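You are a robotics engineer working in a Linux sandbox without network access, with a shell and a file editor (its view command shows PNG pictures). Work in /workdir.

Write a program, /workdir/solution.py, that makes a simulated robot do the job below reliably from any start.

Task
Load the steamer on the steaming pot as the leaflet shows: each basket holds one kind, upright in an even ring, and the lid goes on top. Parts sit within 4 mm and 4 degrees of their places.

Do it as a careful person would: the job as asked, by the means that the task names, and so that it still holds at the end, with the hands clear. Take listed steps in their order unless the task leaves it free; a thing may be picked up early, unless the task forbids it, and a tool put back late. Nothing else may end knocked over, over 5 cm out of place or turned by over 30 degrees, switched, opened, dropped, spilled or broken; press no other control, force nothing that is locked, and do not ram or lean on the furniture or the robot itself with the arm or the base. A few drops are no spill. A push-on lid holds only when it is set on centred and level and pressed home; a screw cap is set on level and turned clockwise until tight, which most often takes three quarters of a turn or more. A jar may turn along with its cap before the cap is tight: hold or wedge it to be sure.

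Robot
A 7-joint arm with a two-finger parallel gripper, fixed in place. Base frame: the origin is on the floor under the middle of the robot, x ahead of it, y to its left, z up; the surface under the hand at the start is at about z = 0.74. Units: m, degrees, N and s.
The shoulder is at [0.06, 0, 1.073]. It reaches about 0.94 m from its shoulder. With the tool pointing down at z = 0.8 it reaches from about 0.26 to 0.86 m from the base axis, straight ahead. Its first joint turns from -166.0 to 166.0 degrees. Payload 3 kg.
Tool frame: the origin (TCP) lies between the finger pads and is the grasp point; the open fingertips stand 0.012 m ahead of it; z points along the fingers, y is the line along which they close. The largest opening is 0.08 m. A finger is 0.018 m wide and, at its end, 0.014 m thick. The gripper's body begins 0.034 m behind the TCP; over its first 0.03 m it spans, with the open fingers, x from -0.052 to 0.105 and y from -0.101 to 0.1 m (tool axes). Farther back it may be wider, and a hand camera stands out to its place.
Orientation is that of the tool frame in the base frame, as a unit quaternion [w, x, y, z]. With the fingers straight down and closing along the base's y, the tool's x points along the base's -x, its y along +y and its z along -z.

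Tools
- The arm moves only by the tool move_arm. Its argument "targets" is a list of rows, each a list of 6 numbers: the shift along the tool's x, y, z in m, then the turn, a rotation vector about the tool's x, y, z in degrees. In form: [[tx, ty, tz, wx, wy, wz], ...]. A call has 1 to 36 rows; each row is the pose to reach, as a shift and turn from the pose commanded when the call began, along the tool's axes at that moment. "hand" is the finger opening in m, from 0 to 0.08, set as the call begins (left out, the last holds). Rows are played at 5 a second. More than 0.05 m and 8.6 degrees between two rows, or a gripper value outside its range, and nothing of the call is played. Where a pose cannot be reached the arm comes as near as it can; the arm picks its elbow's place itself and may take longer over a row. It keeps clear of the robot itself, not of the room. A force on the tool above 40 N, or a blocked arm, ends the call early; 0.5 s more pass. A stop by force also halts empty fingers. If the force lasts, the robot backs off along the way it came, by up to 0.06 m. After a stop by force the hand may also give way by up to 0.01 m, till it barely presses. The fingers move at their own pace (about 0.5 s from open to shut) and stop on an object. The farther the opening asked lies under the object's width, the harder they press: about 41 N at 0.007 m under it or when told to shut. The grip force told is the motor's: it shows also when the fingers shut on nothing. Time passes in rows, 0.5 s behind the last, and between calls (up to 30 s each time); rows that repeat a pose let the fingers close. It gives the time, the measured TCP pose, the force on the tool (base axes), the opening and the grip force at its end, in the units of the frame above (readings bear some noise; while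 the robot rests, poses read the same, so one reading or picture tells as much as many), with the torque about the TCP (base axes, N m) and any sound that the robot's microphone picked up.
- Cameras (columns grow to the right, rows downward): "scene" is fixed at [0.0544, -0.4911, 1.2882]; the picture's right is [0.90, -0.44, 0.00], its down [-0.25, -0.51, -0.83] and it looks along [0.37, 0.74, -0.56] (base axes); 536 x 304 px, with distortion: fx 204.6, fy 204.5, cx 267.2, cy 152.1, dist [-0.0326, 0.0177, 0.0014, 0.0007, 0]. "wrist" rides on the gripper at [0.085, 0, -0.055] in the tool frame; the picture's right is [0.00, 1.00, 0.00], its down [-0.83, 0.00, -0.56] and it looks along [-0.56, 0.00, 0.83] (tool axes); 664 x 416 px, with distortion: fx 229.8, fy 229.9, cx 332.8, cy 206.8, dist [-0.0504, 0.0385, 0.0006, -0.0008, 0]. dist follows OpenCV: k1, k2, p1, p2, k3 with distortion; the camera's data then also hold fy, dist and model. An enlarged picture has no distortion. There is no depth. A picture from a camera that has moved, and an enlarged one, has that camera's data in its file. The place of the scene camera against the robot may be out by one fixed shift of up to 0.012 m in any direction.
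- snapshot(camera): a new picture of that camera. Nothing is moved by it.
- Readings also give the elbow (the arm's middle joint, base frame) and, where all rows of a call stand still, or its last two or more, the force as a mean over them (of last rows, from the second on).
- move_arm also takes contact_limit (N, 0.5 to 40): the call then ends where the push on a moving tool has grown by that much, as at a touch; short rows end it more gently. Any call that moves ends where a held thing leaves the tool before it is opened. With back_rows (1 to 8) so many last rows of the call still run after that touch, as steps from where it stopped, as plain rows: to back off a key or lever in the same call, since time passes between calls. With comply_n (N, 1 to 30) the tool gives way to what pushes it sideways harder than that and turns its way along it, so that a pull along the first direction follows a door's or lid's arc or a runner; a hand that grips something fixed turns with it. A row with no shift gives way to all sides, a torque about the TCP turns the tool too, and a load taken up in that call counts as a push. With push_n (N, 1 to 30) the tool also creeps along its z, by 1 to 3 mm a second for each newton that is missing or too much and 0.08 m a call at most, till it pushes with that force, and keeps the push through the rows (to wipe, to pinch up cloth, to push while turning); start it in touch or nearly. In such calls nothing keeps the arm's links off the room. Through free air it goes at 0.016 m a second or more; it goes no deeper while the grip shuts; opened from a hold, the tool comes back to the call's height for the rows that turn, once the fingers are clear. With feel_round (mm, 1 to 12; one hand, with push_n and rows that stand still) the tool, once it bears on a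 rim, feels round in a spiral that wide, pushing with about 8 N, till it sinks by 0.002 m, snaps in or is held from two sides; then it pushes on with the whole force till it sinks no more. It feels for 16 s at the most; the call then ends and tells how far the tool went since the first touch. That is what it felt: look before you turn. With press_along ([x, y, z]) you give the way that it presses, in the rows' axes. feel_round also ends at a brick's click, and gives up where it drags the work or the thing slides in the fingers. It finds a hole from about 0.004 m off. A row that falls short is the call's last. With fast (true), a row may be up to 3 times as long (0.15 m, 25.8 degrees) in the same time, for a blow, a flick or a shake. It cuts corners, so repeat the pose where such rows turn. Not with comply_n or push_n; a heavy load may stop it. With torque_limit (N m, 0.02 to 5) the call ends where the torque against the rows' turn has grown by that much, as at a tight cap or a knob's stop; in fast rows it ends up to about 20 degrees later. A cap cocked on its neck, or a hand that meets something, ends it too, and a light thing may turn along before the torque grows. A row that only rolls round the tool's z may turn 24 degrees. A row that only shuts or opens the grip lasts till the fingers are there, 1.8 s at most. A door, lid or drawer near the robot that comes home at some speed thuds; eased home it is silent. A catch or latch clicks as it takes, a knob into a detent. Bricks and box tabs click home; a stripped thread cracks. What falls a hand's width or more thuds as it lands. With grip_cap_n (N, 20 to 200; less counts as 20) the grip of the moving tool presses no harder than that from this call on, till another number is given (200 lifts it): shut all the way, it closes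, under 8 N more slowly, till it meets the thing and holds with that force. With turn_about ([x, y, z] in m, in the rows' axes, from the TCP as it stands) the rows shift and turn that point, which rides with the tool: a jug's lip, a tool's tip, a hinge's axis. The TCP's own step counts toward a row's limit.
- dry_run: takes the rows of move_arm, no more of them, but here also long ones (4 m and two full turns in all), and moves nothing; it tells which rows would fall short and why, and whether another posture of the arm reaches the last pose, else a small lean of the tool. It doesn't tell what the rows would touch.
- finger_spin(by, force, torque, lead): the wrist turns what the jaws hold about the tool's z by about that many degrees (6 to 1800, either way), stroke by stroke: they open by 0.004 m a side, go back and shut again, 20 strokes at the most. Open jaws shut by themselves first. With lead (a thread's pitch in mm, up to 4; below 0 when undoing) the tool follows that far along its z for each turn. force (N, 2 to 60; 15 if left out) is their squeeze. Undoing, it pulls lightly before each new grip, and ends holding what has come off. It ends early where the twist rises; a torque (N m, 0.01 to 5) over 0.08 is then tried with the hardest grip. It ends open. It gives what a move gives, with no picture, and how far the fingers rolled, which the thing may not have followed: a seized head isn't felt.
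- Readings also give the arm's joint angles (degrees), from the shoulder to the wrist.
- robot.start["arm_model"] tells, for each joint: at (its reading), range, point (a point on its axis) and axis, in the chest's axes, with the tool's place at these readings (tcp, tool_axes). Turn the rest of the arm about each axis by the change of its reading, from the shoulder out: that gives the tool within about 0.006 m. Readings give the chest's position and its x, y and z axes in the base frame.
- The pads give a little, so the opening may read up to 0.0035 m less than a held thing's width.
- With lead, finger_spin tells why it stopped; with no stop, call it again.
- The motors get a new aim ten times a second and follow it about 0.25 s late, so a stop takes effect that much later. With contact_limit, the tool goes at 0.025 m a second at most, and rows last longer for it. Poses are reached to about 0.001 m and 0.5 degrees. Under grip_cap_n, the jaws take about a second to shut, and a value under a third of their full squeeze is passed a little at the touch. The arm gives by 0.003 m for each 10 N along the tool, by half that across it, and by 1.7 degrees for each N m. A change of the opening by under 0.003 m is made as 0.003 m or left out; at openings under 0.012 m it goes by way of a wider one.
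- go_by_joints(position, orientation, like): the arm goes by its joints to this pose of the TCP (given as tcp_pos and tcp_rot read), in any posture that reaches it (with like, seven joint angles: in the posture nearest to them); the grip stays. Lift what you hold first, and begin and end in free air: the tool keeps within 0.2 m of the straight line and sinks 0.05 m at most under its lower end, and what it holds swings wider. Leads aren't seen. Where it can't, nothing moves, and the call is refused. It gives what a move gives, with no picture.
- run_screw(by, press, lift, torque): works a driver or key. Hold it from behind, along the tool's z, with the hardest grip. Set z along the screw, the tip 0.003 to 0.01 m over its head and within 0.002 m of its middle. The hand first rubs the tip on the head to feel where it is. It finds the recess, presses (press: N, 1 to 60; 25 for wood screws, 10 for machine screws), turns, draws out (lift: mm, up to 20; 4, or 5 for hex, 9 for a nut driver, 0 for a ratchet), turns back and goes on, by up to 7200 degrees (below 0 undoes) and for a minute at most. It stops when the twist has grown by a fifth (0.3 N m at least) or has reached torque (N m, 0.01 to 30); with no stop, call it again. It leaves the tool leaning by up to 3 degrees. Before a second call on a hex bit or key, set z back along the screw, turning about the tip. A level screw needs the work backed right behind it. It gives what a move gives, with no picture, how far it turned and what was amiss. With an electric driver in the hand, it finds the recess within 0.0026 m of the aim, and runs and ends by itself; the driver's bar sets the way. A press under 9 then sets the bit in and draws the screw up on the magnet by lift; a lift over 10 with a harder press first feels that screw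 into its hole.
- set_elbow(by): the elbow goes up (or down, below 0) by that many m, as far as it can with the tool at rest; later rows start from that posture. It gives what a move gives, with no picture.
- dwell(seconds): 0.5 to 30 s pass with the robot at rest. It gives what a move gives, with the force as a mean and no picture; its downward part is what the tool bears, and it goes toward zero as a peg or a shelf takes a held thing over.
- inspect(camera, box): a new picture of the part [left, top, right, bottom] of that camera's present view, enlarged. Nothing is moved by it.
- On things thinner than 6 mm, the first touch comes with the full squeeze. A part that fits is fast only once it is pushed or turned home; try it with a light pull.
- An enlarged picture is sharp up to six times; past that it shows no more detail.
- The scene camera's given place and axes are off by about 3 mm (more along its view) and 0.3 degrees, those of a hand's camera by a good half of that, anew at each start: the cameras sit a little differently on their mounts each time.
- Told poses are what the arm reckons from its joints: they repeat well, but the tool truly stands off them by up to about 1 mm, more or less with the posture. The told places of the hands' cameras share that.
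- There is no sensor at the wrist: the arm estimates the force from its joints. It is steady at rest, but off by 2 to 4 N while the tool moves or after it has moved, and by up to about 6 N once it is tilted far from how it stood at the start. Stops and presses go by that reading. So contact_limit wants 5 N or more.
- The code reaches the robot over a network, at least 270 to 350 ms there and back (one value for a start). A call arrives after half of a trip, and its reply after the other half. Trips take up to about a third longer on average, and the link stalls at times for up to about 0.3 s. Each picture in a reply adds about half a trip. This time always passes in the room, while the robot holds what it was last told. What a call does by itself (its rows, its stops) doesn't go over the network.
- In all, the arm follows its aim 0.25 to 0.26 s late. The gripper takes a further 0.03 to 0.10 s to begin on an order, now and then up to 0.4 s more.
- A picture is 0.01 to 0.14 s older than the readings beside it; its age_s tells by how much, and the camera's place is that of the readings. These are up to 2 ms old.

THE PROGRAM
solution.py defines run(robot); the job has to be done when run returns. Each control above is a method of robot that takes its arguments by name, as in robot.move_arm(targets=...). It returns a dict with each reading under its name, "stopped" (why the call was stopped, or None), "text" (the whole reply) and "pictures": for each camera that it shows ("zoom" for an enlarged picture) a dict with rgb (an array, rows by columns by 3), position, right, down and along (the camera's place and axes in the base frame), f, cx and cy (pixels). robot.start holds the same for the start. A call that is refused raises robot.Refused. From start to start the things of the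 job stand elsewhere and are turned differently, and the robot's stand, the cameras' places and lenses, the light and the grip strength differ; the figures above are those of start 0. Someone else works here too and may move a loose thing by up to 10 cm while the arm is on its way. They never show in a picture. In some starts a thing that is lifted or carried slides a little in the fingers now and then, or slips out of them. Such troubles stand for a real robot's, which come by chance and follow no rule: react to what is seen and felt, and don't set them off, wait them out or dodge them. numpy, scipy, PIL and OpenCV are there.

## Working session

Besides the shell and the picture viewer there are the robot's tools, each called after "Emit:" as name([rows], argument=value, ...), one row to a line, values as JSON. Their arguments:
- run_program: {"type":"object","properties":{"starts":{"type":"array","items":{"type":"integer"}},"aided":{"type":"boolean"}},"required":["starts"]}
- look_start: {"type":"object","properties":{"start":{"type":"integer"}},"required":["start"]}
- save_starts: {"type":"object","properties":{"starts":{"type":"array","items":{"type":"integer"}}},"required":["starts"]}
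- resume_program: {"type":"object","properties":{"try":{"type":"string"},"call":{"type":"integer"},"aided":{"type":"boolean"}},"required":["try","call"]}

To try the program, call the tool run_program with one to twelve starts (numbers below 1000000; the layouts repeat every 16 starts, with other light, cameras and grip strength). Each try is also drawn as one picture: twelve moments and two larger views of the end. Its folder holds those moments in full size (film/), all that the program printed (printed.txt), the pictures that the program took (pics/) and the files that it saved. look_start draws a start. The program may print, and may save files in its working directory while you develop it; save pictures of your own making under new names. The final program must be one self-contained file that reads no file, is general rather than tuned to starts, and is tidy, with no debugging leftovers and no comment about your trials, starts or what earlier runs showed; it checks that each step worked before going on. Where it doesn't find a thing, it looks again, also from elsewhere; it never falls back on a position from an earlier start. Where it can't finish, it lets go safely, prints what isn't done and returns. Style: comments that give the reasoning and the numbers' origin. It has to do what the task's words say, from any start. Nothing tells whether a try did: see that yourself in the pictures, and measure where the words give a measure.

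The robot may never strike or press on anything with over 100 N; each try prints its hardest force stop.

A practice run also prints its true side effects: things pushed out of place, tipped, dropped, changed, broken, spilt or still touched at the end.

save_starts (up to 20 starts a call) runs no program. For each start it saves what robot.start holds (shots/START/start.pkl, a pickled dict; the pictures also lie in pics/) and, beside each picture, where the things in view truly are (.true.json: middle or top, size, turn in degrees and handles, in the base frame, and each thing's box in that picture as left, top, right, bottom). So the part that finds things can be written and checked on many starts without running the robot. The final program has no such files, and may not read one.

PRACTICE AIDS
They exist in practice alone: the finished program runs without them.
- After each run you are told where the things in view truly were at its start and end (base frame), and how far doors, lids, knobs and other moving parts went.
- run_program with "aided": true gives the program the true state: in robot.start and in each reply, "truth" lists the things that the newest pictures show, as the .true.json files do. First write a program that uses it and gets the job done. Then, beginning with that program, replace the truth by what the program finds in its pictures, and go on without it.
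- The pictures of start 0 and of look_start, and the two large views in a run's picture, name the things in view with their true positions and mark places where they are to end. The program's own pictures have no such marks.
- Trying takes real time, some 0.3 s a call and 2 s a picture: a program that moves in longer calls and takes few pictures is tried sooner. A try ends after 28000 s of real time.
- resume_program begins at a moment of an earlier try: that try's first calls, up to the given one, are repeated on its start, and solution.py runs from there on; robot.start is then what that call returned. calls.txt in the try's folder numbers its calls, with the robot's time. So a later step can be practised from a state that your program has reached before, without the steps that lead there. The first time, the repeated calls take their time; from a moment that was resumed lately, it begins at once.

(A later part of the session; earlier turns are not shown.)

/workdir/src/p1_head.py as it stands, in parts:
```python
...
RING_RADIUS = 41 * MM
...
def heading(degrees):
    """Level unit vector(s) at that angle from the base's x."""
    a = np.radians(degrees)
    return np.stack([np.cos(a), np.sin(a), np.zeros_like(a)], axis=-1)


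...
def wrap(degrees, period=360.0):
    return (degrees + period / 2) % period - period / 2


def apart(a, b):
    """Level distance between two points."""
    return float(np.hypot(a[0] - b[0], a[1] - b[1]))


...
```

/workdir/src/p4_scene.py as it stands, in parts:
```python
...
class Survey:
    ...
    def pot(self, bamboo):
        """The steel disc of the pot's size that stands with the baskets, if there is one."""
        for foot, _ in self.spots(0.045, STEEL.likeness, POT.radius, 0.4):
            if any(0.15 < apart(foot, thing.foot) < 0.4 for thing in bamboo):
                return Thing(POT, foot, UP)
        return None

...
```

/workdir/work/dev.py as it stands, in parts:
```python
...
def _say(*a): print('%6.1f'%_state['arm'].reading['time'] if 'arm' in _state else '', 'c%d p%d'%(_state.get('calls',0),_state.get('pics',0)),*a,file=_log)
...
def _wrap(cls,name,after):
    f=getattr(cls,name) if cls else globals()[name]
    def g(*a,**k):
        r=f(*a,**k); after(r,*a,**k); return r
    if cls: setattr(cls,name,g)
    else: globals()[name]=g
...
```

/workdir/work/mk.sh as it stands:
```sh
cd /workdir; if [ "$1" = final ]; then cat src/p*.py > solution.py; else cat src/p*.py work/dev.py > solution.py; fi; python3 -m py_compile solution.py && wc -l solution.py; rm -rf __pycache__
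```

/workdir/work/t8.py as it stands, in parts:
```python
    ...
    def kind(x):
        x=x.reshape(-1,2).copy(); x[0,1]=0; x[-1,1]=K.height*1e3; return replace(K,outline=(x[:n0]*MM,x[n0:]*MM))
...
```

Emit:
run_program(starts=[39,43,44,45,46,47], aided=true)

```text
start 39: the program ran to its end; ended at 1234 s after 676 calls; force stops 0; side effects: none; picture: runs/024_start39/film.png
truly, at the start (base frame, m): steaming pot middle [0.515, 0.393, 0.77], turned -54.0 degrees; bamboo basket middle [0.417, 0.58, 0.768], turned -48.0 degrees; white bun middle [0.814, 0.34, 0.756], turned 154.0 degrees; white bun middle [0.684, 0.064, 0.766], turned -133.0 degrees; white bun middle [0.382, 0.246, 0.756], turned -47.0 degrees; white bun middle [0.839, 0.158, 0.762], turned 5.0 degrees; bamboo basket middle [0.324, 0.782, 0.768], turned 118.0 degrees; round green dumpling middle [0.605, 0.197, 0.764], turned -136.0 degrees; round green dumpling middle [0.658, 0.342, 0.764], turned -161.0 degrees; round green dumpling middle [0.708, -0.023, 0.754], turned -14.0 degrees; round green dumpling middle [0.32, 0.286, 0.754], turned 17.0 degrees; bamboo basket middle [0.261, 0.442, 0.768], turned 33.0 degrees; open yellow dumpling middle [0.44, 0.218, 0.755], turned -135.0 degrees; open yellow dumpling middle [0.532, 0.216, 0.765], turned 67.0 degrees; open yellow dumpling middle [0.605, 0.27, 0.765], turned 71.0 degrees; open yellow dumpling middle [0.717, 0.212, 0.765], turned -21.0 degrees
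truly, at the end (base frame, m): steaming pot middle [0.515, 0.393, 0.77], turned -54.0 degrees; bamboo basket middle [0.515, 0.393, 0.82], turned -55.0 degrees; bamboo basket middle [0.514, 0.392, 0.916], turned 126.0 degrees; bamboo basket middle [0.515, 0.393, 0.868], turned 127.0 degrees; bamboo lid middle [0.515, 0.394, 0.965], turned -50.0 degrees; leaflet middle [0.695, 0.606, 0.873], turned -44.0 degrees
At basket 1: the green dumpling is not where it was; looking again.
The steamer is loaded.
real 890

start 43: the program ran to its end; ended at 1189 s after 642 calls; force stops 0; side effects: none; picture: runs/024_start43/film.png
truly, at the start (base frame, m): steaming pot middle [0.465, 0.346, 0.77], turned -42.0 degrees; bamboo basket middle [0.369, 0.533, 0.768], turned -47.0 degrees; white bun middle [0.787, 0.053, 0.756], turned -165.0 degrees; white bun middle [0.687, 0.116, 0.766], turned -88.0 degrees; white bun middle [0.569, 0.13, 0.766], turned -9.0 degrees; white bun middle [0.655, 0.038, 0.766], turned -8.0 degrees; bamboo basket middle [0.29, 0.743, 0.768], turned 69.0 degrees; round green dumpling middle [0.823, 0.315, 0.754], turned -84.0 degrees; round green dumpling middle [0.343, 0.235, 0.754], turned 103.0 degrees; round green dumpling middle [0.81, 0.126, 0.759], turned 179.0 degrees; round green dumpling middle [0.68, 0.252, 0.764], turned 145.0 degrees; bamboo basket middle [0.231, 0.413, 0.768], turned 42.0 degrees; open yellow dumpling middle [0.75, 0.299, 0.755], turned -56.0 degrees; open yellow dumpling middle [0.708, -0.051, 0.755], turned 179.0 degrees; open yellow dumpling middle [0.396, 0.181, 0.755], turned 5.0 degrees; open yellow dumpling middle [0.536, -0.006, 0.755], turned 131.0 degrees
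truly, at the end (base frame, m): steaming pot middle [0.465, 0.346, 0.77], turned -42.0 degrees; bamboo basket middle [0.464, 0.346, 0.82], turned -41.0 degrees; bamboo basket middle [0.465, 0.346, 0.916], turned 138.0 degrees; bamboo basket middle [0.466, 0.345, 0.868], turned -42.0 degrees; bamboo lid middle [0.466, 0.346, 0.965], turned -32.0 degrees; leaflet middle [0.657, 0.573, 0.873], turned -39.0 degrees
At the ring of 4 green dumplings: the green dumpling is not where it was; looking again.
The steamer is loaded.
real 856

start 44: the program ran to its end; ended at 1324 s after 724 calls; force stops 0; side effects: none; picture: runs/024_start44/film.png
truly, at the start (base frame, m): steaming pot middle [0.439, 0.474, 0.77], turned -41.0 degrees; bamboo basket middle [0.338, 0.641, 0.768], turned -40.0 degrees; white bun middle [0.468, 0.135, 0.756], turned 29.0 degrees; white bun middle [0.549, 0.395, 0.766], turned 16.0 degrees; white bun middle [0.623, 0.08, 0.761], turned -118.0 degrees; white bun middle [0.76, 0.452, 0.756], turned -7.0 degrees; bamboo basket middle [0.235, 0.838, 0.768], turned 47.0 degrees; round green dumpling middle [0.631, 0.199, 0.764], turned -91.0 degrees; round green dumpling middle [0.53, 0.105, 0.759], turned 133.0 degrees; round green dumpling middle [0.478, 0.308, 0.764], turned 151.0 degrees; round green dumpling middle [0.36, 0.24, 0.754], turned 142.0 degrees; bamboo basket middle [0.194, 0.513, 0.768], turned 35.0 degrees; open yellow dumpling middle [0.759, 0.279, 0.765], turned -67.0 degrees; open yellow dumpling middle [0.439, 0.264, 0.765], turned 36.0 degrees; open yellow dumpling middle [0.713, 0.109, 0.755], turned 41.0 degrees; open yellow dumpling middle [0.663, 0.375, 0.765], turned -138.0 degrees
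truly, at the end (base frame, m): steaming pot middle [0.439, 0.474, 0.77], turned -41.0 degrees; bamboo basket middle [0.439, 0.475, 0.82], turned -40.0 degrees; bamboo basket middle [0.439, 0.473, 0.916], turned -41.0 degrees; bamboo basket middle [0.439, 0.474, 0.868], turned -40.0 degrees; bamboo lid middle [0.439, 0.475, 0.965], turned 100.0 degrees; leaflet middle [0.61, 0.702, 0.873], turned -35.0 degrees; square board middle [0.598, 0.265, 0.745], turned -45.0 degrees
The steamer is loaded.
real 965

start 45: the program ran to its end; ended at 1269 s after 682 calls; force stops 0; side effects: none; picture: runs/024_start45/film.png
truly, at the start (base frame, m): steaming pot middle [0.357, 0.465, 0.77], turned -45.0 degrees; bamboo basket middle [0.267, 0.639, 0.768], turned -44.0 degrees; white bun middle [0.686, 0.282, 0.766], turned -85.0 degrees; white bun middle [0.537, 0.241, 0.766], turned 130.0 degrees; white bun middle [0.706, 0.433, 0.756], turned 7.0 degrees; white bun middle [0.261, 0.303, 0.756], turned 10.0 degrees; bamboo basket middle [0.149, 0.845, 0.768], turned -19.0 degrees; round green dumpling middle [0.445, 0.352, 0.764], turned 174.0 degrees; round green dumpling middle [0.481, 0.196, 0.764], turned -74.0 degrees; round green dumpling middle [0.712, 0.173, 0.754], turned 50.0 degrees; round green dumpling middle [0.58, 0.365, 0.764], turned 73.0 degrees; bamboo basket middle [0.122, 0.508, 0.768], turned 36.0 degrees; open yellow dumpling middle [0.379, 0.258, 0.765], turned 99.0 degrees; open yellow dumpling middle [0.285, 0.228, 0.755], turned -164.0 degrees; open yellow dumpling middle [0.218, 0.386, 0.755], turned 77.0 degrees; open yellow dumpling middle [0.534, 0.321, 0.765], turned 93.0 degrees
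truly, at the end (base frame, m): steaming pot middle [0.357, 0.465, 0.77], turned -45.0 degrees; bamboo basket middle [0.357, 0.466, 0.82], turned -46.0 degrees; bamboo basket middle [0.356, 0.465, 0.916], turned -45.0 degrees; bamboo basket middle [0.356, 0.466, 0.868], turned -45.0 degrees; bamboo lid middle [0.357, 0.465, 0.965], turned -47.0 degrees; leaflet middle [0.56, 0.666, 0.873], turned -51.0 degrees
At basket 2: the basket is not where it was; looking again.
At the ring of 5 yellow dumplings: the yellow dumpling slipped out of the fingers; looking again.
At the ring of 5 yellow dumplings: the yellow dumpling slipped out of the fingers; looking again.
The steamer is loaded.
real 923

start 46: the program ran to its end; ended at 1253 s after 681 calls; force stops 0; side effects: none; picture: runs/024_start46/film.png
truly, at the start (base frame, m): steaming pot middle [0.457, 0.416, 0.77], turned 136.0 degrees; bamboo basket middle [0.329, 0.576, 0.768], turned -45.0 degrees; white bun middle [0.621, 0.329, 0.766], turned 127.0 degrees; white bun middle [0.704, 0.209, 0.766], turned 8.0 degrees; white bun middle [0.721, 0.347, 0.756], turned 63.0 degrees; white bun middle [0.331, 0.187, 0.756], turned 99.0 degrees; bamboo basket middle [0.264, 0.784, 0.768], turned 133.0 degrees; round green dumpling middle [0.525, 0.003, 0.754], turned 74.0 degrees; round green dumpling middle [0.262, 0.278, 0.754], turned -58.0 degrees; round green dumpling middle [0.474, 0.053, 0.754], turned 131.0 degrees; round green dumpling middle [0.62, 0.039, 0.764], turned -141.0 degrees; bamboo basket middle [0.195, 0.435, 0.768], turned 38.0 degrees; open yellow dumpling middle [0.793, 0.188, 0.765], turned -33.0 degrees; open yellow dumpling middle [0.458, 0.147, 0.765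], turned -139.0 degrees; open yellow dumpling middle [0.705, 0.009, 0.756], turned 50.0 degrees; open yellow dumpling middle [0.668, 0.273, 0.765], turned 115.0 degrees
truly, at the end (base frame, m): steaming pot middle [0.457, 0.416, 0.77], turned 136.0 degrees; bamboo basket middle [0.458, 0.416, 0.82], turned -44.0 degrees; bamboo basket middle [0.456, 0.416, 0.916], turned 136.0 degrees; bamboo basket middle [0.457, 0.416, 0.868], turned -44.0 degrees; bamboo lid middle [0.456, 0.416, 0.965], turned -36.0 degrees; leaflet middle [0.577, 0.639, 0.873], turned -41.0 degrees; square board middle [0.618, 0.167, 0.745], turned -45.0 degrees
At basket 2: the yellow dumpling is not where it was; looking again.
The steamer is loaded.
real 934

start 47: the program ran to its end; ended at 1206 s after 662 calls; force stops 0; side effects: none; picture: runs/024_start47/film.png
truly, at the start (base frame, m): steaming pot middle [0.494, 0.461, 0.77], turned -42.0 degrees; bamboo basket middle [0.404, 0.644, 0.768], turned -41.0 degrees; white bun middle [0.6, 0.251, 0.766], turned -166.0 degrees; white bun middle [0.668, 0.286, 0.766], turned -166.0 degrees; white bun middle [0.687, 0.025, 0.756], turned 12.0 degrees; white bun middle [0.801, 0.132, 0.756], turned -177.0 degrees; bamboo basket middle [0.294, 0.834, 0.768], turned -132.0 degrees; round green dumpling middle [0.806, 0.345, 0.759], turned -111.0 degrees; round green dumpling middle [0.57, 0.314, 0.764], turned -125.0 degrees; round green dumpling middle [0.609, 0.068, 0.754], turned -47.0 degrees; round green dumpling middle [0.454, 0.238, 0.754], turned 123.0 degrees; bamboo basket middle [0.265, 0.513, 0.768], turned 35.0 degrees; open yellow dumpling middle [0.624, 0.458, 0.755], turned 45.0 degrees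; open yellow dumpling middle [0.785, 0.263, 0.765], turned -27.0 degrees; open yellow dumpling middle [0.514, 0.166, 0.755], turned 95.0 degrees; open yellow dumpling middle [0.678, 0.161, 0.765], turned 63.0 degrees
truly, at the end (base frame, m): steaming pot middle [0.494, 0.462, 0.77], turned -42.0 degrees; bamboo basket middle [0.495, 0.462, 0.82], turned -44.0 degrees; bamboo basket middle [0.494, 0.462, 0.916], turned -42.0 degrees; bamboo basket middle [0.495, 0.462, 0.868], turned -42.0 degrees; bamboo lid middle [0.494, 0.462, 0.965], turned -135.0 degrees; leaflet middle [0.721, 0.617, 0.873], turned -43.0 degrees
At the ring of 4 white buns: the white bun slipped out of the fingers; looking again.
The steamer is loaded.
real 887
```

```bash
cd /workdir; ls runs/024_start39 runs/024_start39/film | head -40; ls runs/024_start39/pics | sed -n '1,6p'; for s in 39 43 44 45 46 47; do echo == $s; python3 work/odd.py 024_start$s | cut -c1-170; done
```

```text
runs/024_start39:
calls.txt
dev.txt
film
film.png
pics
printed.txt
solution.py

runs/024_start39/film:
00_0s.png
01_36s.png
02_90s.png
03_134s.png
04_193s.png
05_280s.png
06_437s.png
07_606s.png
08_754s.png
09_888s.png
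10_1102s.png
11_1234s.png
000_scene.json
000_scene.png
000_wrist.json
000_wrist.png
005_wrist.json
005_wrist.png
== 39
 120.4 c64 p23 took [812.4 340.1 757.1 211.8 15. 0. ] open 56 gap 36.6 F 2.7 Fs [14.9, 0.1, 3.5, 2.7] mid [1.1 0. 3.9]
 146.0 c78 p27 SETBACK the green dumpling is not where it was ag 0.00
 472.9 c260 p84 measure white [831.6 166.6 749. ] tilt 37.2 ag 1.00 | err [-0.6 0.8 -0.2] tt 37
 871.6 c480 p153 took [707.7 -21.3 756.9 122.4 0. 0. ] open 52 gap 33.0 F 1.7 Fs [1.8, 1.0, 10.3, 21.0, 1.5] mid [0.2 -0. 3.7]
 928.5 c509 p163 held: mid [ 1.5 -77.1 18.9] axis [-0.1 0. -57.3] basket [515.5 394. 914.5] tilt 0.0 ag 0.89 F 30.1 | err [0.5 2. -2.5] tt 1
== 43
 148.5 c80 p30 held: mid [-0.6 74.3 17.8] axis [-0. 1.1 -57.3] basket [465.5 348.9 819.2] tilt 1.3 ag 0.81 F 39.0 | err [1.3 2.2 -0.8] tt 1
 334.6 c183 p62 took [687.3 116.4 765.3 45.3 0. 0. ] open 56 gap 37.5 F 2.3 Fs [11.1, 2.6] mid [-0.1 -0. 1.2]
 389.6 c213 p72 held: mid [ 3.7 -76.2 16.6] axis [-0.8 0.1 -57.3] basket [461.6 343.8 869.4] tilt 0.9 ag 0.88 F 38.6 | err [-0.2 -0.8 -2.6] tt 0
 421.9 c234 p78 held: mid [-4.2 -76.1 18. ] axis [ 0.4 -0.4 -57.3] basket [461.5 346.9 867.3] tilt 0.4 ag 0.83 F 38.8 | err [0.7 2. -2.7] tt 0
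 501.3 c279 p92 measure green [805.9 131.2 744.8] tilt 26.3 ag 1.00 | err [0.4 0.7 -1.2] tt 28
 673.9 c370 p117 SETBACK the green dumpling is not where it was ag 0.00
== 44
 250.2 c135 p43 held: mid [2.5 74.3 16.3] axis [ 0.2 0.9 -57.3] basket [439.5 478.1 821.6] tilt 0.7 ag 0.86 F 34.4 | err [-1.4 2.7 -0.4] tt 0
 283.7 c153 p49 measure white [617.6 85.8 745.8] tilt 26.5 ag 1.00 | err [-0.1 1.1 -0.8] tt 26
 371.6 c202 p63 took [467.5 136.4 755.9 27.4 0. 0. ] open 56 gap 37.1 F 1.6 Fs [13.7, 1.8] mid [-0.5 -0. 1.5]
 410.0 c222 p71 NEIGHBOUR yellow [657.5 259.7 749.4] tilt 0.0
 591.4 c326 p103 held: mid [ 1.9 -76.5 18.6] axis [ 0.2 -0.1 -57.3] basket [439.3 476.2 866.5] tilt 0.3 ag 0.90 F 34.8 | err [-1.6 2.3 -2.5] tt 1
 623.1 c343 p109 NEIGHBOUR yellow [657.5 259.7 749.4] tilt 0.0
 682.0 c378 p121 held: mid [-0.7 0.1 4.7] axis [ 0.8 0.5 -57.3] green [436.1 517.3 915.6] tilt 1.0 ag 0.97 F 2.4 | err [0.1 2.1 -1.9] tt 0
 709.3 c391 p125 measure green [536.3 115.8 750. ] tilt 52.7 ag 1.00 | err [-0.6 1.6 -0.2] tt 55
 897.3 c492 p155 held: mid [ 1.9 -75.7 17.3] axis [ 0.1 -0.5 -57.3] basket [436.6 474.3 915.8] tilt 0.6 ag 0.86 F 35.2 | err [-0.2 1.1 -2.2] tt 1
 929.4 c513 p161 held: mid [-2.7 -76.7 18.4] axis [ 0.5 -0.1 -57.3] basket [435.5 475.8 915.2] tilt 0.4 ag 0.84 F 35.2 | err [-1.3 2.9 -2.8] tt 1
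1064.2 c582 p183 RING [-0.9 1.3 1.1] t0 [-0.4 2.1 0.5] t0
1111.0 c609 p193 fit_lying ag 0.00 yellow [696. 332. 750.] tilt 0.0
1111.0 c609 p193 SETBACK the yellow dumpling is not where it was ag 0.00
1222.8 c668 p213 fit_lying ag 0.00 yellow [696. 332. 750.] tilt 0.0
1222.8 c668 p213 SETBACK the yellow dumpling is not where it was ag 0.00
1229.1 c672 p215 NEIGHBOUR yellow [673.6 248.6 749.2] tilt 0.0
== 45
 438.8 c241 p77 SETBACK the basket is not where it was ag 0.08
 863.9 c471 p156 SETBACK the yellow dumpling slipped out of the fingers ag 1.00
 956.0 c520 p176 SETBACK the yellow dumpling slipped out of the fingers ag 0.99
1201.1 c646 p222 held: mid [0.3 0. 4.7] axis [-10.2 -0.1 -56.4] yellow [365.6 413.8 964.7] tilt 0.1 ag 0.27 F 2.0 | err [0.6 -0.2 0.2] tt 0
== 46
 405.6 c226 p74 fit_lying ag 0.00 yellow [604.2 227.9 751.8] tilt 0.4
 405.6 c226 p74 SETBACK the yellow dumpling is not where it was ag 0.00
 777.6 c423 p140 fit_lying ag 0.54 green [456.8 457. 851.7] tilt 8.7
 889.1 c480 p158 measure yellow [694.5 18.5 755.1] tilt 90.1 ag 0.97 | err [1.4 -0.4 -0.9] tt 90
 909.9 c490 p160 took [705.3 9.3 759.9 130.1 -15. 0. ] open 45 gap 28.2 F 5.2 Fs [0.2, 5.2, 5.8] mid [2.5 0. 4.5]
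1061.2 c573 p182 STOP stopped in row 2: the held thing left the tool; the commanded pose is now the measured one goal [426.1 446.2 917.5 135.8 0. 0. ] at [425.1 446.8 925
1154.0 c623 p198 held: mid [0.5 -0. 3.5] axis [-10. 0.2 -56.4] yellow [465.8 365.2 965.4] tilt 0.4 ag 0.33 F 2.0 | err [0.6 -0.8 -0.1] tt 0
== 47
 121.5 c68 p25 measure yellow [633.7 447.2 753.6] tilt 88.6 ag 0.94 | err [-1.4 0. -1. ] tt 90
 250.5 c141 p45 held: mid [-2.6 75.7 17.7] axis [-0.2 -0.1 -57.3] basket [494.1 464.2 819.7] tilt 0.3 ag 0.79 F 23.0 | err [-0.8 0.2 -2.3] tt 0
 296.6 c168 p53 took [599.9 250.9 765.2 160.3 0. 0. ] open 56 gap 37.8 F 3.0 Fs [12.8, 2.2] mid [0.3 -0. 1. ]
 342.1 c194 p62 SETBACK the white bun slipped out of the fingers ag 1.00
 437.3 c242 p81 took [799.9 132.4 755.3 -59.2 0. 0. ] open 56 gap 36.6 F 2.8 Fs [12.9, 2.0, 3.7, 3.6] mid [-0.1 -0. 2.2]
 484.1 c266 p89 took [686.6 25.7 755.2 46.3 0. 0. ] open 56 gap 37.6 F 1.8 Fs [12.8, 1.5] mid [-0.4 0. 1.5]
 538.4 c296 p99 took [667.8 286.8 765. 44.7 0. 0. ] open 56 gap 37.6 F 2.1 Fs [13.1, 13.0, 12.7, 2.2] mid [0.2 0. 1.5]
 643.4 c355 p117 took [723.4 220. 764.8 59. 0. 0. ] open 52 gap 32.2 F 5.1 Fs [1.2, 0.1, 5.5, 4.9] mid [-0.2 0. 2.3]
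 672.3 c370 p123 measure green [801. 340.8 745.5] tilt 27.4 ag 1.00 | err [-0.2 0.5 -0.6] tt 27
 687.3 c378 p125 took [803.8 343.6 759.8 45. -10. 0. ] open 52 gap 34.4 F 2.3 Fs [12.5, 2.0] mid [-1.3 0. 2.7]
 715.7 c396 p129 took [666.2 340.9 764.8 144. 0. 0. ] open 52 gap 33.2 F 3.8 Fs [5.6, 3.6] mid [0.1 -0. 2.2]
 806.6 c446 p145 took [454.1 237.8 754.6 51.3 0. 0. ] open 52 gap 34.2 F 1.5 Fs [12.1, 1.8] mid [-0.2 0. 2.8]
 899.5 c496 p161 measure yellow [755.4 -93.3 754. ] tilt 89.1 ag 0.92 | err [-1. -0.1 -0.8] tt 90
```

```bash
cd /workdir && cat >> work/dev.py <<'EOF'
def _true_ring(r,s,kind,n):
    T=_state.get('truth') or []; pot=[x for x in T if 'pot' in x['name']]
    b=s.scene.stack[-1]; p=s.scene.stack[0]; c=np.array(pot[0]['centre']) if pot else p.foot; turn=p.turn+wrap(pot[0]['yaw']-p.turn,180) if pot else p.turn
    P=c+RING_RADIUS*heading(turn+(np.arange(n)+.5)*360/n)
    D=[x for x in T if kind.name.split()[0] in x['name'] and apart(x['centre'],c)<.07]
    _say('TRUERING',kind.name[0],len(D),'pot' if pot else 'own',' '.join('%.1f/t%d'%(1e3*min(apart(q,x['centre']) for q in P),x['tilt']) for x in D))
_wrap(Job,'fill',_true_ring)
EOF
sh work/mk.sh
```

```text
2146 solution.py
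```

Emit:
run_program(starts=[48,49,50,51,52,53,54,55,56,57,58,59], aided=true)

```text
start 48: the program ran to its end; ended at 1375 s after 744 calls; force stops 0; side effects: none; picture: runs/025_start48/film.png
truly, at the start (base frame, m): steaming pot middle [0.58, 0.03, 0.77], turned -90.0 degrees; bamboo basket middle [0.65, 0.23, 0.768], turned -93.0 degrees; white bun middle [0.702, -0.085, 0.762], turned -111.0 degrees; white bun middle [0.84, -0.243, 0.756], turned -92.0 degrees; white bun middle [0.637, -0.334, 0.766], turned -18.0 degrees; white bun middle [0.417, 0.045, 0.756], turned 104.0 degrees; bamboo basket middle [0.75, 0.429, 0.768], turned -103.0 degrees; round green dumpling middle [0.611, -0.109, 0.764], turned 98.0 degrees; round green dumpling middle [0.459, -0.152, 0.764], turned -125.0 degrees; round green dumpling middle [0.506, -0.403, 0.754], turned 149.0 degrees; round green dumpling middle [0.374, -0.155, 0.754], turned 163.0 degrees; bamboo basket middle [0.45, 0.225, 0.768], turned -10.0 degrees; open yellow dumpling middle [0.431, -0.349, 0.765], turned 13.0 degrees; open yellow dumpling middle [0.74, -0.198, 0.756], turned 91.0 degrees; open yellow dumpling middle [0.727, 0.06, 0.755], turned 168.0 degrees; open yellow dumpling middle [0.769, -0.273, 0.755], turned -147.0 degrees
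truly, at the end (base frame, m): steaming pot middle [0.58, 0.03, 0.77], turned -90.0 degrees; bamboo basket middle [0.58, 0.03, 0.82], turned -90.0 degrees; bamboo basket middle [0.58, 0.03, 0.916], turned -91.0 degrees; bamboo basket middle [0.581, 0.03, 0.868], turned -91.0 degrees; bamboo lid middle [0.58, 0.03, 0.965], turned -93.0 degrees; square board middle [0.567, -0.233, 0.745], turned -90.0 degrees; leaflet middle [0.888, 0.086, 0.873], turned -95.0 degrees
At basket 1: the yellow dumpling slipped out of the fingers; looking again.
At the ring of 4 white buns: no white bun is to be had; looking again.
The steamer is loaded.
real 1217

start 49: the program ran to its end; ended at 1317 s after 708 calls; force stops 0; side effects: none; picture: runs/025_start49/film.png
truly, at the start (base frame, m): steaming pot middle [0.555, 0.018, 0.77], turned -96.0 degrees; bamboo basket middle [0.622, 0.224, 0.768], turned -85.0 degrees; white bun middle [0.493, -0.269, 0.766], turned -13.0 degrees; white bun middle [0.325, -0.076, 0.756], turned 165.0 degrees; white bun middle [0.394, 0.087, 0.756], turned -113.0 degrees; white bun middle [0.711, -0.193, 0.756], turned 13.0 degrees; bamboo basket middle [0.618, 0.438, 0.768], turned -22.0 degrees; round green dumpling middle [0.387, -0.323, 0.764], turned 129.0 degrees; round green dumpling middle [0.4, -0.088, 0.76], turned -12.0 degrees; round green dumpling middle [0.326, -0.143, 0.754], turned -106.0 degrees; round green dumpling middle [0.378, -0.243, 0.764], turned -9.0 degrees; bamboo basket middle [0.397, 0.231, 0.768], turned -9.0 degrees; open yellow dumpling middle [0.348, -0.451, 0.755], turned -154.0 degrees; open yellow dumpling middle [0.478, -0.436, 0.755], turned -162.0 degrees; open yellow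 dumpling middle [0.554, -0.262, 0.765], turned 27.0 degrees; open yellow dumpling middle [0.696, -0.274, 0.755], turned -153.0 degrees
truly, at the end (base frame, m): steaming pot middle [0.555, 0.018, 0.77], turned -96.0 degrees; bamboo basket middle [0.555, 0.017, 0.82], turned -97.0 degrees; bamboo basket middle [0.555, 0.016, 0.916], turned -96.0 degrees; bamboo basket middle [0.556, 0.018, 0.868], turned -96.0 degrees; bamboo lid middle [0.556, 0.016, 0.965], turned -86.0 degrees; leaflet middle [0.833, 0.091, 0.873], turned -93.0 degrees
At basket 1: the white bun is not where it was; looking again.
At the ring of 4 green dumplings: the green dumpling slipped out of the fingers; looking again.
At the ring of 5 yellow dumplings: the yellow dumpling slipped out of the fingers; looking again.
The steamer is loaded.
real 1184

start 50: the program ran to its end; ended at 1057 s after 570 calls; force stops 0; side effects: none; picture: runs/025_start50/film.png
truly, at the start (base frame, m): steaming pot middle [0.346, 0.449, 0.77], turned -43.0 degrees; bamboo basket middle [0.253, 0.666, 0.768], turned -48.0 degrees; white bun middle [0.319, 0.217, 0.756], turned -160.0 degrees; white bun middle [0.449, 0.265, 0.766], turned -85.0 degrees; white bun middle [0.506, 0.362, 0.766], turned 23.0 degrees; white bun middle [0.481, 0.193, 0.766], turned -109.0 degrees; bamboo basket middle [0.131, 0.816, 0.768], turned 42.0 degrees; round green dumpling middle [0.633, 0.206, 0.764], turned -104.0 degrees; round green dumpling middle [0.189, 0.358, 0.754], turned 44.0 degrees; round green dumpling middle [0.76, 0.226, 0.754], turned -146.0 degrees; round green dumpling middle [0.528, 0.124, 0.764], turned 60.0 degrees; bamboo basket middle [0.126, 0.517, 0.768],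 turned 32.0 degrees; open yellow dumpling middle [0.556, 0.424, 0.765], turned -90.0 degrees; open yellow dumpling middle [0.402, 0.326, 0.765], turned -84.0 degrees; open yellow dumpling middle [0.694, 0.302, 0.765], turned 57.0 degrees; open yellow dumpling middle [0.378, 0.179, 0.755], turned 156.0 degrees
truly, at the end (base frame, m): steaming pot middle [0.346, 0.449, 0.77], turned -43.0 degrees; bamboo basket middle [0.344, 0.45, 0.868], turned -42.0 degrees; bamboo basket middle [0.345, 0.449, 0.916], turned -44.0 degrees; bamboo basket middle [0.345, 0.45, 0.82], turned -43.0 degrees; bamboo lid middle [0.347, 0.449, 0.965], turned -52.0 degrees; leaflet middle [0.57, 0.642, 0.873], turned -47.0 degrees
The steamer is loaded.
real 983

start 51: the program ran to its end; ended at 1547 s after 809 calls; force stops 0; side effects: st bun2 broken; st open4 broken; picture: runs/025_start51/film.png
truly, at the start (base frame, m): steaming pot middle [0.432, 0.476, 0.77], turned -45.0 degrees; bamboo basket middle [0.33, 0.65, 0.768], turned -43.0 degrees; white bun middle [0.596, 0.404, 0.766], turned -51.0 degrees; white bun middle [0.618, 0.198, 0.766], turned 75.0 degrees; white bun middle [0.707, 0.164, 0.761], turned -65.0 degrees; white bun middle [0.701, 0.08, 0.756], turned -48.0 degrees; bamboo basket middle [0.225, 0.848, 0.768], turned 102.0 degrees; round green dumpling middle [0.843, 0.226, 0.754], turned -165.0 degrees; round green dumpling middle [0.503, 0.346, 0.764], turned -89.0 degrees; round green dumpling middle [0.433, 0.274, 0.764], turned -79.0 degrees; round green dumpling middle [0.765, 0.459, 0.754], turned -162.0 degrees; bamboo basket middle [0.187, 0.518, 0.768], turned 36.0 degrees; open yellow dumpling middle [0.687, 0.324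, 0.765], turned -103.0 degrees; open yellow dumpling middle [0.704, 0.261, 0.765], turned 2.0 degrees; open yellow dumpling middle [0.632, 0.029, 0.755], turned 153.0 degrees; open yellow dumpling middle [0.471, 0.123, 0.755], turned -61.0 degrees
truly, at the end (base frame, m): steaming pot middle [0.432, 0.476, 0.77], turned -45.0 degrees; bamboo basket middle [0.433, 0.476, 0.82], turned -45.0 degrees; bamboo basket middle [0.433, 0.476, 0.916], turned 134.0 degrees; bamboo basket middle [0.433, 0.476, 0.868], turned -46.0 degrees; bamboo lid middle [0.433, 0.474, 0.965], turned 144.0 degrees; leaflet middle [0.611, 0.72, 0.873], turned -47.0 degrees
At the ring of 4 white buns: the white bun slipped out of the fingers; looking again.
At the ring of 4 green dumplings: the green dumpling is not where it was; looking again.
The steamer is loaded.
real 1358

start 52: the program ran to its end; ended at 1176 s after 607 calls; force stops 0; side effects: none; picture: runs/025_start52/film.png
truly, at the start (base frame, m): steaming pot middle [0.321, 0.399, 0.77], turned -46.0 degrees; bamboo basket middle [0.243, 0.593, 0.768], turned -48.0 degrees; white bun middle [0.48, 0.275, 0.766], turned -102.0 degrees; white bun middle [0.41, 0.057, 0.756], turned -23.0 degrees; white bun middle [0.261, 0.219, 0.756], turned -43.0 degrees; white bun middle [0.37, 0.112, 0.756], turned -57.0 degrees; bamboo basket middle [0.181, 0.852, 0.768], turned 25.0 degrees; round green dumpling middle [0.62, 0.252, 0.764], turned 94.0 degrees; round green dumpling middle [0.556, 0.318, 0.764], turned 80.0 degrees; round green dumpling middle [0.358, 0.192, 0.764], turned -138.0 degrees; round green dumpling middle [0.182, 0.324, 0.754], turned -52.0 degrees; bamboo basket middle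 [0.075, 0.482, 0.768], turned 34.0 degrees; open yellow dumpling middle [0.673, 0.434, 0.755], turned 30.0 degrees; open yellow dumpling middle [0.452, 0.108, 0.765], turned -50.0 degrees; open yellow dumpling middle [0.543, 0.184, 0.765], turned 170.0 degrees; open yellow dumpling middle [0.313, 0.141, 0.755], turned 67.0 degrees
truly, at the end (base frame, m): steaming pot middle [0.321, 0.399, 0.77], turned -46.0 degrees; bamboo basket middle [0.321, 0.399, 0.82], turned -46.0 degrees; bamboo basket middle [0.321, 0.4, 0.916], turned -46.0 degrees; bamboo basket middle [0.321, 0.4, 0.868], turned -46.0 degrees; bamboo lid middle [0.321, 0.399, 0.965], turned 20.0 degrees; leaflet middle [0.495, 0.64, 0.873], turned -42.0 degrees; square board middle [0.491, 0.23, 0.745], turned -45.0 degrees
At the ring of 4 green dumplings: the green dumpling is not where it was; looking again.
The steamer is loaded.
real 1132

start 53: the program ran to its end; ended at 1540 s after 841 calls; force stops 0; side effects: st open4 broken; picture: runs/025_start53/film.png
truly, at the start (base frame, m): steaming pot middle [0.351, 0.384, 0.77], turned -48.0 degrees; bamboo basket middle [0.246, 0.588, 0.768], turned -46.0 degrees; white bun middle [0.693, 0.331, 0.756], turned 91.0 degrees; white bun middle [0.656, 0.175, 0.766], turned 163.0 degrees; white bun middle [0.606, 0.226, 0.766], turned 119.0 degrees; white bun middle [0.268, 0.218, 0.756], turned -159.0 degrees; bamboo basket middle [0.133, 0.809, 0.768], turned 26.0 degrees; round green dumpling middle [0.364, 0.206, 0.764], turned -64.0 degrees; round green dumpling middle [0.193, 0.32, 0.754], turned 27.0 degrees; round green dumpling middle [0.472, 0.097, 0.764], turned 18.0 degrees; round green dumpling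 middle [0.482, 0.264, 0.764], turned -140.0 degrees; bamboo basket middle [0.127, 0.445, 0.768], turned 41.0 degrees; open yellow dumpling middle [0.592, 0.319, 0.765], turned -173.0 degrees; open yellow dumpling middle [0.758, 0.17, 0.755], turned 115.0 degrees; open yellow dumpling middle [0.473, 0.376, 0.755], turned -130.0 degrees; open yellow dumpling middle [0.411, 0.038, 0.755], turned -158.0 degrees
truly, at the end (base frame, m): steaming pot middle [0.351, 0.384, 0.77], turned -48.0 degrees; bamboo basket middle [0.351, 0.385, 0.82], turned -49.0 degrees; bamboo basket middle [0.35, 0.385, 0.916], turned -48.0 degrees; bamboo basket middle [0.351, 0.384, 0.868], turned -48.0 degrees; bamboo lid middle [0.351, 0.384, 0.965], turned -60.0 degrees; leaflet middle [0.536, 0.627, 0.873], turned -44.0 degrees
At basket 1: the green dumpling is not where it was; looking again.
At the ring of 4 white buns: the white bun slipped out of the fingers; looking again.
The steamer is loaded.
real 1373

start 54: the program ran to its end; ended at 1092 s after 584 calls; force stops 0; side effects: none; picture: runs/025_start54/film.png
truly, at the start (base frame, m): steaming pot middle [0.461, 0.425, 0.77], turned -46.0 degrees; bamboo basket middle [0.364, 0.612, 0.768], turned -45.0 degrees; white bun middle [0.757, 0.428, 0.756], turned 63.0 degrees; white bun middle [0.621, 0.193, 0.766], turned 75.0 degrees; white bun middle [0.433, 0.173, 0.756], turned 60.0 degrees; white bun middle [0.332, 0.325, 0.756], turned -114.0 degrees; bamboo basket middle [0.23, 0.746, 0.768], turned -5.0 degrees; round green dumpling middle [0.672, 0.105, 0.764], turned 130.0 degrees; round green dumpling middle [0.551, 0.226, 0.764], turned -179.0 degrees; round green dumpling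 middle [0.488, 0.13, 0.754], turned 76.0 degrees; round green dumpling middle [0.851, 0.33, 0.754], turned 141.0 degrees; bamboo basket middle [0.248, 0.468, 0.768], turned 45.0 degrees; open yellow dumpling middle [0.537, 0.371, 0.755], turned -135.0 degrees; open yellow dumpling middle [0.498, 0.26, 0.765], turned 54.0 degrees; open yellow dumpling middle [0.356, 0.218, 0.755], turned 150.0 degrees; open yellow dumpling middle [0.454, 0.235, 0.765], turned 60.0 degrees
truly, at the end (base frame, m): steaming pot middle [0.461, 0.425, 0.77], turned -46.0 degrees; bamboo basket middle [0.461, 0.426, 0.82], turned -46.0 degrees; bamboo basket middle [0.461, 0.425, 0.916], turned -46.0 degrees; bamboo basket middle [0.462, 0.426, 0.868], turned -46.0 degrees; bamboo lid middle [0.461, 0.425, 0.965], turned -45.0 degrees; leaflet middle [0.628, 0.693, 0.873], turned -44.0 degrees; square board middle [0.633, 0.23, 0.745], turned -45.0 degrees
The steamer is loaded.
real 1001

start 55: the program ran to its end; ended at 1552 s after 844 calls; force stops 0; side effects: none; picture: runs/025_start55/film.png
truly, at the start (base frame, m): steaming pot middle [0.515, 0.393, 0.77], turned -54.0 degrees; bamboo basket middle [0.417, 0.58, 0.768], turned -48.0 degrees; white bun middle [0.814, 0.34, 0.756], turned 154.0 degrees; white bun middle [0.684, 0.064, 0.766], turned -133.0 degrees; white bun middle [0.382, 0.245, 0.756], turned -47.0 degrees; white bun middle [0.839, 0.158, 0.762], turned 5.0 degrees; bamboo basket middle [0.324, 0.782, 0.768], turned 118.0 degrees; round green dumpling middle [0.605, 0.197, 0.764], turned -136.0 degrees; round green dumpling middle [0.658, 0.342, 0.764], turned -161.0 degrees; round green dumpling middle [0.708, -0.023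, 0.754], turned -14.0 degrees; round green dumpling middle [0.32, 0.286, 0.754], turned 16.0 degrees; bamboo basket middle [0.261, 0.442, 0.768], turned 33.0 degrees; open yellow dumpling middle [0.44, 0.218, 0.755], turned -135.0 degrees; open yellow dumpling middle [0.532, 0.216, 0.765], turned 67.0 degrees; open yellow dumpling middle [0.605, 0.27, 0.765], turned 71.0 degrees; open yellow dumpling middle [0.717, 0.212, 0.765], turned -21.0 degrees
truly, at the end (base frame, m): steaming pot middle [0.515, 0.393, 0.77], turned -54.0 degrees; bamboo basket middle [0.514, 0.395, 0.82], turned -53.0 degrees; bamboo basket middle [0.516, 0.393, 0.916], turned 127.0 degrees; bamboo basket middle [0.515, 0.394, 0.868], turned -54.0 degrees; bamboo lid middle [0.516, 0.393, 0.965], turned -50.0 degrees; leaflet middle [0.695, 0.605, 0.873], turned -44.0 degrees
At the ring of 4 white buns: the white bun does not show in the hand; looking again.
At the ring of 4 white buns: the white bun slipped out of the fingers; looking again.
At the ring of 4 white buns: the white bun slipped out of the fingers; looking again.
The steamer is loaded.
real 1396

start 56: the program ran to its end; ended at 1251 s after 651 calls; force stops 0; side effects: none; picture: runs/025_start56/film.png
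truly, at the start (base frame, m): steaming pot middle [0.463, -0.427, 0.77], turned -133.0 degrees; bamboo basket middle [0.68, -0.333, 0.768], turned -134.0 degrees; white bun middle [0.317, -0.478, 0.766], turned 1.0 degrees; white bun middle [0.201, -0.684, 0.766], turned -4.0 degrees; white bun middle [0.187, -0.39, 0.756], turned -98.0 degrees; white bun middle [0.311, -0.638, 0.766], turned 86.0 degrees; bamboo basket middle [0.855, -0.199, 0.768], turned -4.0 degrees; round green dumpling middle [0.411, -0.785, 0.754], turned -66.0 degrees; round green dumpling middle [0.079, -0.518, 0.754], turned 27.0 degrees; round green dumpling middle [0.269, -0.788, 0.764], turned 172.0 degrees; round green dumpling middle [0.302, -0.321, 0.754], turned 16.0 degrees; bamboo basket middle [0.537, -0.214, 0.768], turned -53.0 degrees; open yellow dumpling middle [0.136, -0.727, 0.755], turned -146.0 degrees; open yellow dumpling middle [0.028, -0.631, 0.755], turned -28.0 degrees; open yellow dumpling middle [0.227, -0.441, 0.765], turned -110.0 degrees; open yellow dumpling middle [0.382, -0.241, 0.755], turned -141.0 degrees
truly, at the end (base frame, m): steaming pot middle [0.463, -0.427, 0.77], turned -133.0 degrees; bamboo basket middle [0.462, -0.426, 0.868], turned -131.0 degrees; bamboo basket middle [0.464, -0.428, 0.916], turned 47.0 degrees; bamboo basket middle [0.463, -0.426, 0.82], turned -132.0 degrees; bamboo lid middle [0.464, -0.427, 0.965], turned -136.0 degrees; leaflet middle [0.655, -0.649, 0.873], turned -138.0 degrees
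At the ring of 4 white buns: the white bun is not where it was; looking again.
At the ring of 4 green dumplings: the green dumpling slipped out of the fingers; looking again.
The steamer is loaded.
real 1164

start 57: the program ran to its end; ended at 1598 s after 858 calls; force stops 0; side effects: st open1 broken; picture: runs/025_start57/film.png
truly, at the start (base frame, m): steaming pot middle [0.389, 0.431, 0.77], turned -45.0 degrees; bamboo basket middle [0.293, 0.612, 0.768], turned -45.0 degrees; white bun middle [0.765, 0.332, 0.756], turned 53.0 degrees; white bun middle [0.604, 0.323, 0.766], turned -76.0 degrees; white bun middle [0.492, 0.083, 0.761], turned 31.0 degrees; white bun middle [0.329, 0.206, 0.756], turned 124.0 degrees; bamboo basket middle [0.159, 0.766, 0.768], turned -4.0 degrees; round green dumpling middle [0.42, 0.299, 0.759], turned 28.0 degrees; round green dumpling middle [0.521, 0.442, 0.753], turned 11.0 degrees; round green dumpling middle [0.801, 0.212, 0.754], turned -140.0 degrees; round green dumpling middle [0.208, 0.339, 0.754], turned -48.0 degrees; bamboo basket middle [0.159, 0.477, 0.768], turned 35.0 degrees; open yellow dumpling middle [0.573, 0.074, 0.765], turned 143.0 degrees; open yellow dumpling middle [0.568, 0.268, 0.765], turned 87.0 degrees; open yellow dumpling middle [0.398, 0.236, 0.765], turned -171.0 degrees; open yellow dumpling middle [0.472, 0.152, 0.765], turned 162.0 degrees
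truly, at the end (base frame, m): steaming pot middle [0.389, 0.431, 0.77], turned -45.0 degrees; bamboo basket middle [0.389, 0.433, 0.82], turned -46.0 degrees; bamboo basket middle [0.389, 0.433, 0.916], turned -46.0 degrees; bamboo basket middle [0.39, 0.432, 0.868], turned -45.0 degrees; bamboo lid middle [0.389, 0.431, 0.965], turned -38.0 degrees; leaflet middle [0.632, 0.588, 0.873], turned -40.0 degrees
At basket 1: the yellow dumpling is not where it was; looking again.
At basket 1: the basket slipped out of the fingers; looking again.
At the ring of 5 yellow dumplings: the yellow dumpling slipped out of the fingers; looking again.
The steamer is loaded.
real 1409

start 58: the program ran to its end; ended at 1263 s after 653 calls; force stops 0; side effects: none; picture: runs/025_start58/film.png
truly, at the start (base frame, m): steaming pot middle [0.456, 0.479, 0.77], turned -45.0 degrees; bamboo basket middle [0.329, 0.647, 0.768], turned -45.0 degrees; white bun middle [0.607, 0.304, 0.766], turned 24.0 degrees; white bun middle [0.505, 0.181, 0.766], turned 64.0 degrees; white bun middle [0.386, 0.176, 0.756], turned -12.0 degrees; white bun middle [0.459, 0.118, 0.756], turned -160.0 degrees; bamboo basket middle [0.241, 0.843, 0.768], turned 117.0 degrees; round green dumpling middle [0.785, 0.474, 0.754], turned -43.0 degrees; round green dumpling middle [0.408, 0.241, 0.76], turned 171.0 degrees; round green dumpling middle [0.548, 0.069, 0.754], turned 29.0 degrees; round green dumpling middle [0.301, 0.318, 0.754], turned 66.0 degrees; bamboo basket middle [0.198, 0.51, 0.768], turned 33.0 degrees; open yellow dumpling middle [0.794, 0.22, 0.755], turned -133.0 degrees; open yellow dumpling middle [0.671, 0.204, 0.765], turned 152.0 degrees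; open yellow dumpling middle [0.332, 0.377, 0.755], turned 130.0 degrees; open yellow dumpling middle [0.741, 0.132, 0.755], turned 82.0 degrees
truly, at the end (base frame, m): steaming pot middle [0.456, 0.479, 0.77], turned -45.0 degrees; bamboo basket middle [0.456, 0.48, 0.82], turned -44.0 degrees; bamboo basket middle [0.457, 0.479, 0.916], turned 135.0 degrees; bamboo basket middle [0.457, 0.48, 0.868], turned -44.0 degrees; bamboo lid middle [0.456, 0.479, 0.965], turned -47.0 degrees; leaflet middle [0.592, 0.689, 0.873], turned -47.0 degrees; square board middle [0.598, 0.265, 0.745], turned -45.0 degrees
At the ring of 5 yellow dumplings: no yellow dumpling is to be had; looking again.
The steamer is loaded.
real 1177

start 59: the program ran to its end; ended at 1171 s after 643 calls; force stops 0; side effects: none; picture: runs/025_start59/film.png
truly, at the start (base frame, m): steaming pot middle [0.465, 0.346, 0.77], turned -42.0 degrees; bamboo basket middle [0.369, 0.533, 0.768], turned -47.0 degrees; white bun middle [0.787, 0.053, 0.756], turned -165.0 degrees; white bun middle [0.687, 0.116, 0.766], turned -88.0 degrees; white bun middle [0.568, 0.13, 0.766], turned -9.0 degrees; white bun middle [0.655, 0.038, 0.766], turned -8.0 degrees; bamboo basket middle [0.29, 0.743, 0.768], turned 69.0 degrees; round green dumpling middle [0.823, 0.315, 0.754], turned -84.0 degrees; round green dumpling middle [0.343, 0.235, 0.754], turned 103.0 degrees; round green dumpling middle [0.81, 0.126, 0.759], turned 179.0 degrees; round green dumpling middle [0.679, 0.253, 0.764], turned 145.0 degrees; bamboo basket middle [0.231, 0.414, 0.768], turned 42.0 degrees; open yellow dumpling middle [0.75, 0.299, 0.755], turned -56.0 degrees; open yellow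 dumpling middle [0.708, -0.051, 0.755], turned 179.0 degrees; open yellow dumpling middle [0.396, 0.182, 0.755], turned 5.0 degrees; open yellow dumpling middle [0.536, -0.006, 0.755], turned 131.0 degrees
truly, at the end (base frame, m): steaming pot middle [0.465, 0.346, 0.77], turned -42.0 degrees; bamboo basket middle [0.465, 0.345, 0.82], turned -42.0 degrees; bamboo basket middle [0.465, 0.346, 0.916], turned 138.0 degrees; bamboo basket middle [0.465, 0.346, 0.868], turned -41.0 degrees; open yellow dumpling middle [0.481, 0.383, 0.915], turned 51.0 degrees; open yellow dumpling middle [0.429, 0.325, 0.915], turned -58.0 degrees; open yellow dumpling middle [0.419, 0.124, 0.755], turned 12.0 degrees; open yellow dumpling middle [0.433, 0.373, 0.915], turned -178.0 degrees; open yellow dumpling middle [0.505, 0.341, 0.915], turned 10.0 degrees; bamboo lid middle [0.112, 0.579, 0.769], turned -32.0 degrees; square board middle [0.633, 0.159, 0.745], turned -45.0 degrees
At the ring of 5 yellow dumplings: no yellow dumpling is to be had; looking again.
At the ring of 5 yellow dumplings: the arm stopped: it fell short; looking again.
At the ring of 5 yellow dumplings: the arm stopped: it fell short; looking again.
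At the ring of 5 yellow dumplings: the arm stopped: it fell short; looking again.
At the ring of 5 yellow dumplings: the arm stopped: it fell short; looking again.
At the ring of 5 yellow dumplings: the arm stopped: it fell short; looking again.
At the ring of 5 yellow dumplings: the arm stopped: it fell short; looking again.
At the ring of 5 yellow dumplings: the arm stopped: it fell short; looking again.
, SURVEY_HEIGHT], pose[3])], 0.05, 45)))
        ^^^^^^^^^^^^^^^^^^^^^^^^^^^^^^^^^^^^^^^^^^^^^^^^^^^^^^^^^^^^^^^^^^^
  File "solution.py", line 1454, in move
    raise Setback(f"the arm stopped: {why}")
          ~~~~~~~^^^^^^^^^^^^^^^^^^^^^^^^^^^
  File "solution.py", line 2097, in g
    r=f(*a,**k); after(r,*a,**k); return r
                 ~~~~~^^^^^^^^^^
  File "solution.py", line 2120, in _sb
    if _state['sb']>_state.get('maxsb',8): raise RuntimeError('too many setbacks')
                                           ^^^^^^^^^^^^^^^^^^^^^^^^^^^^^^^^^^^^^^^
RuntimeError: too many setbacks

real 1091
```

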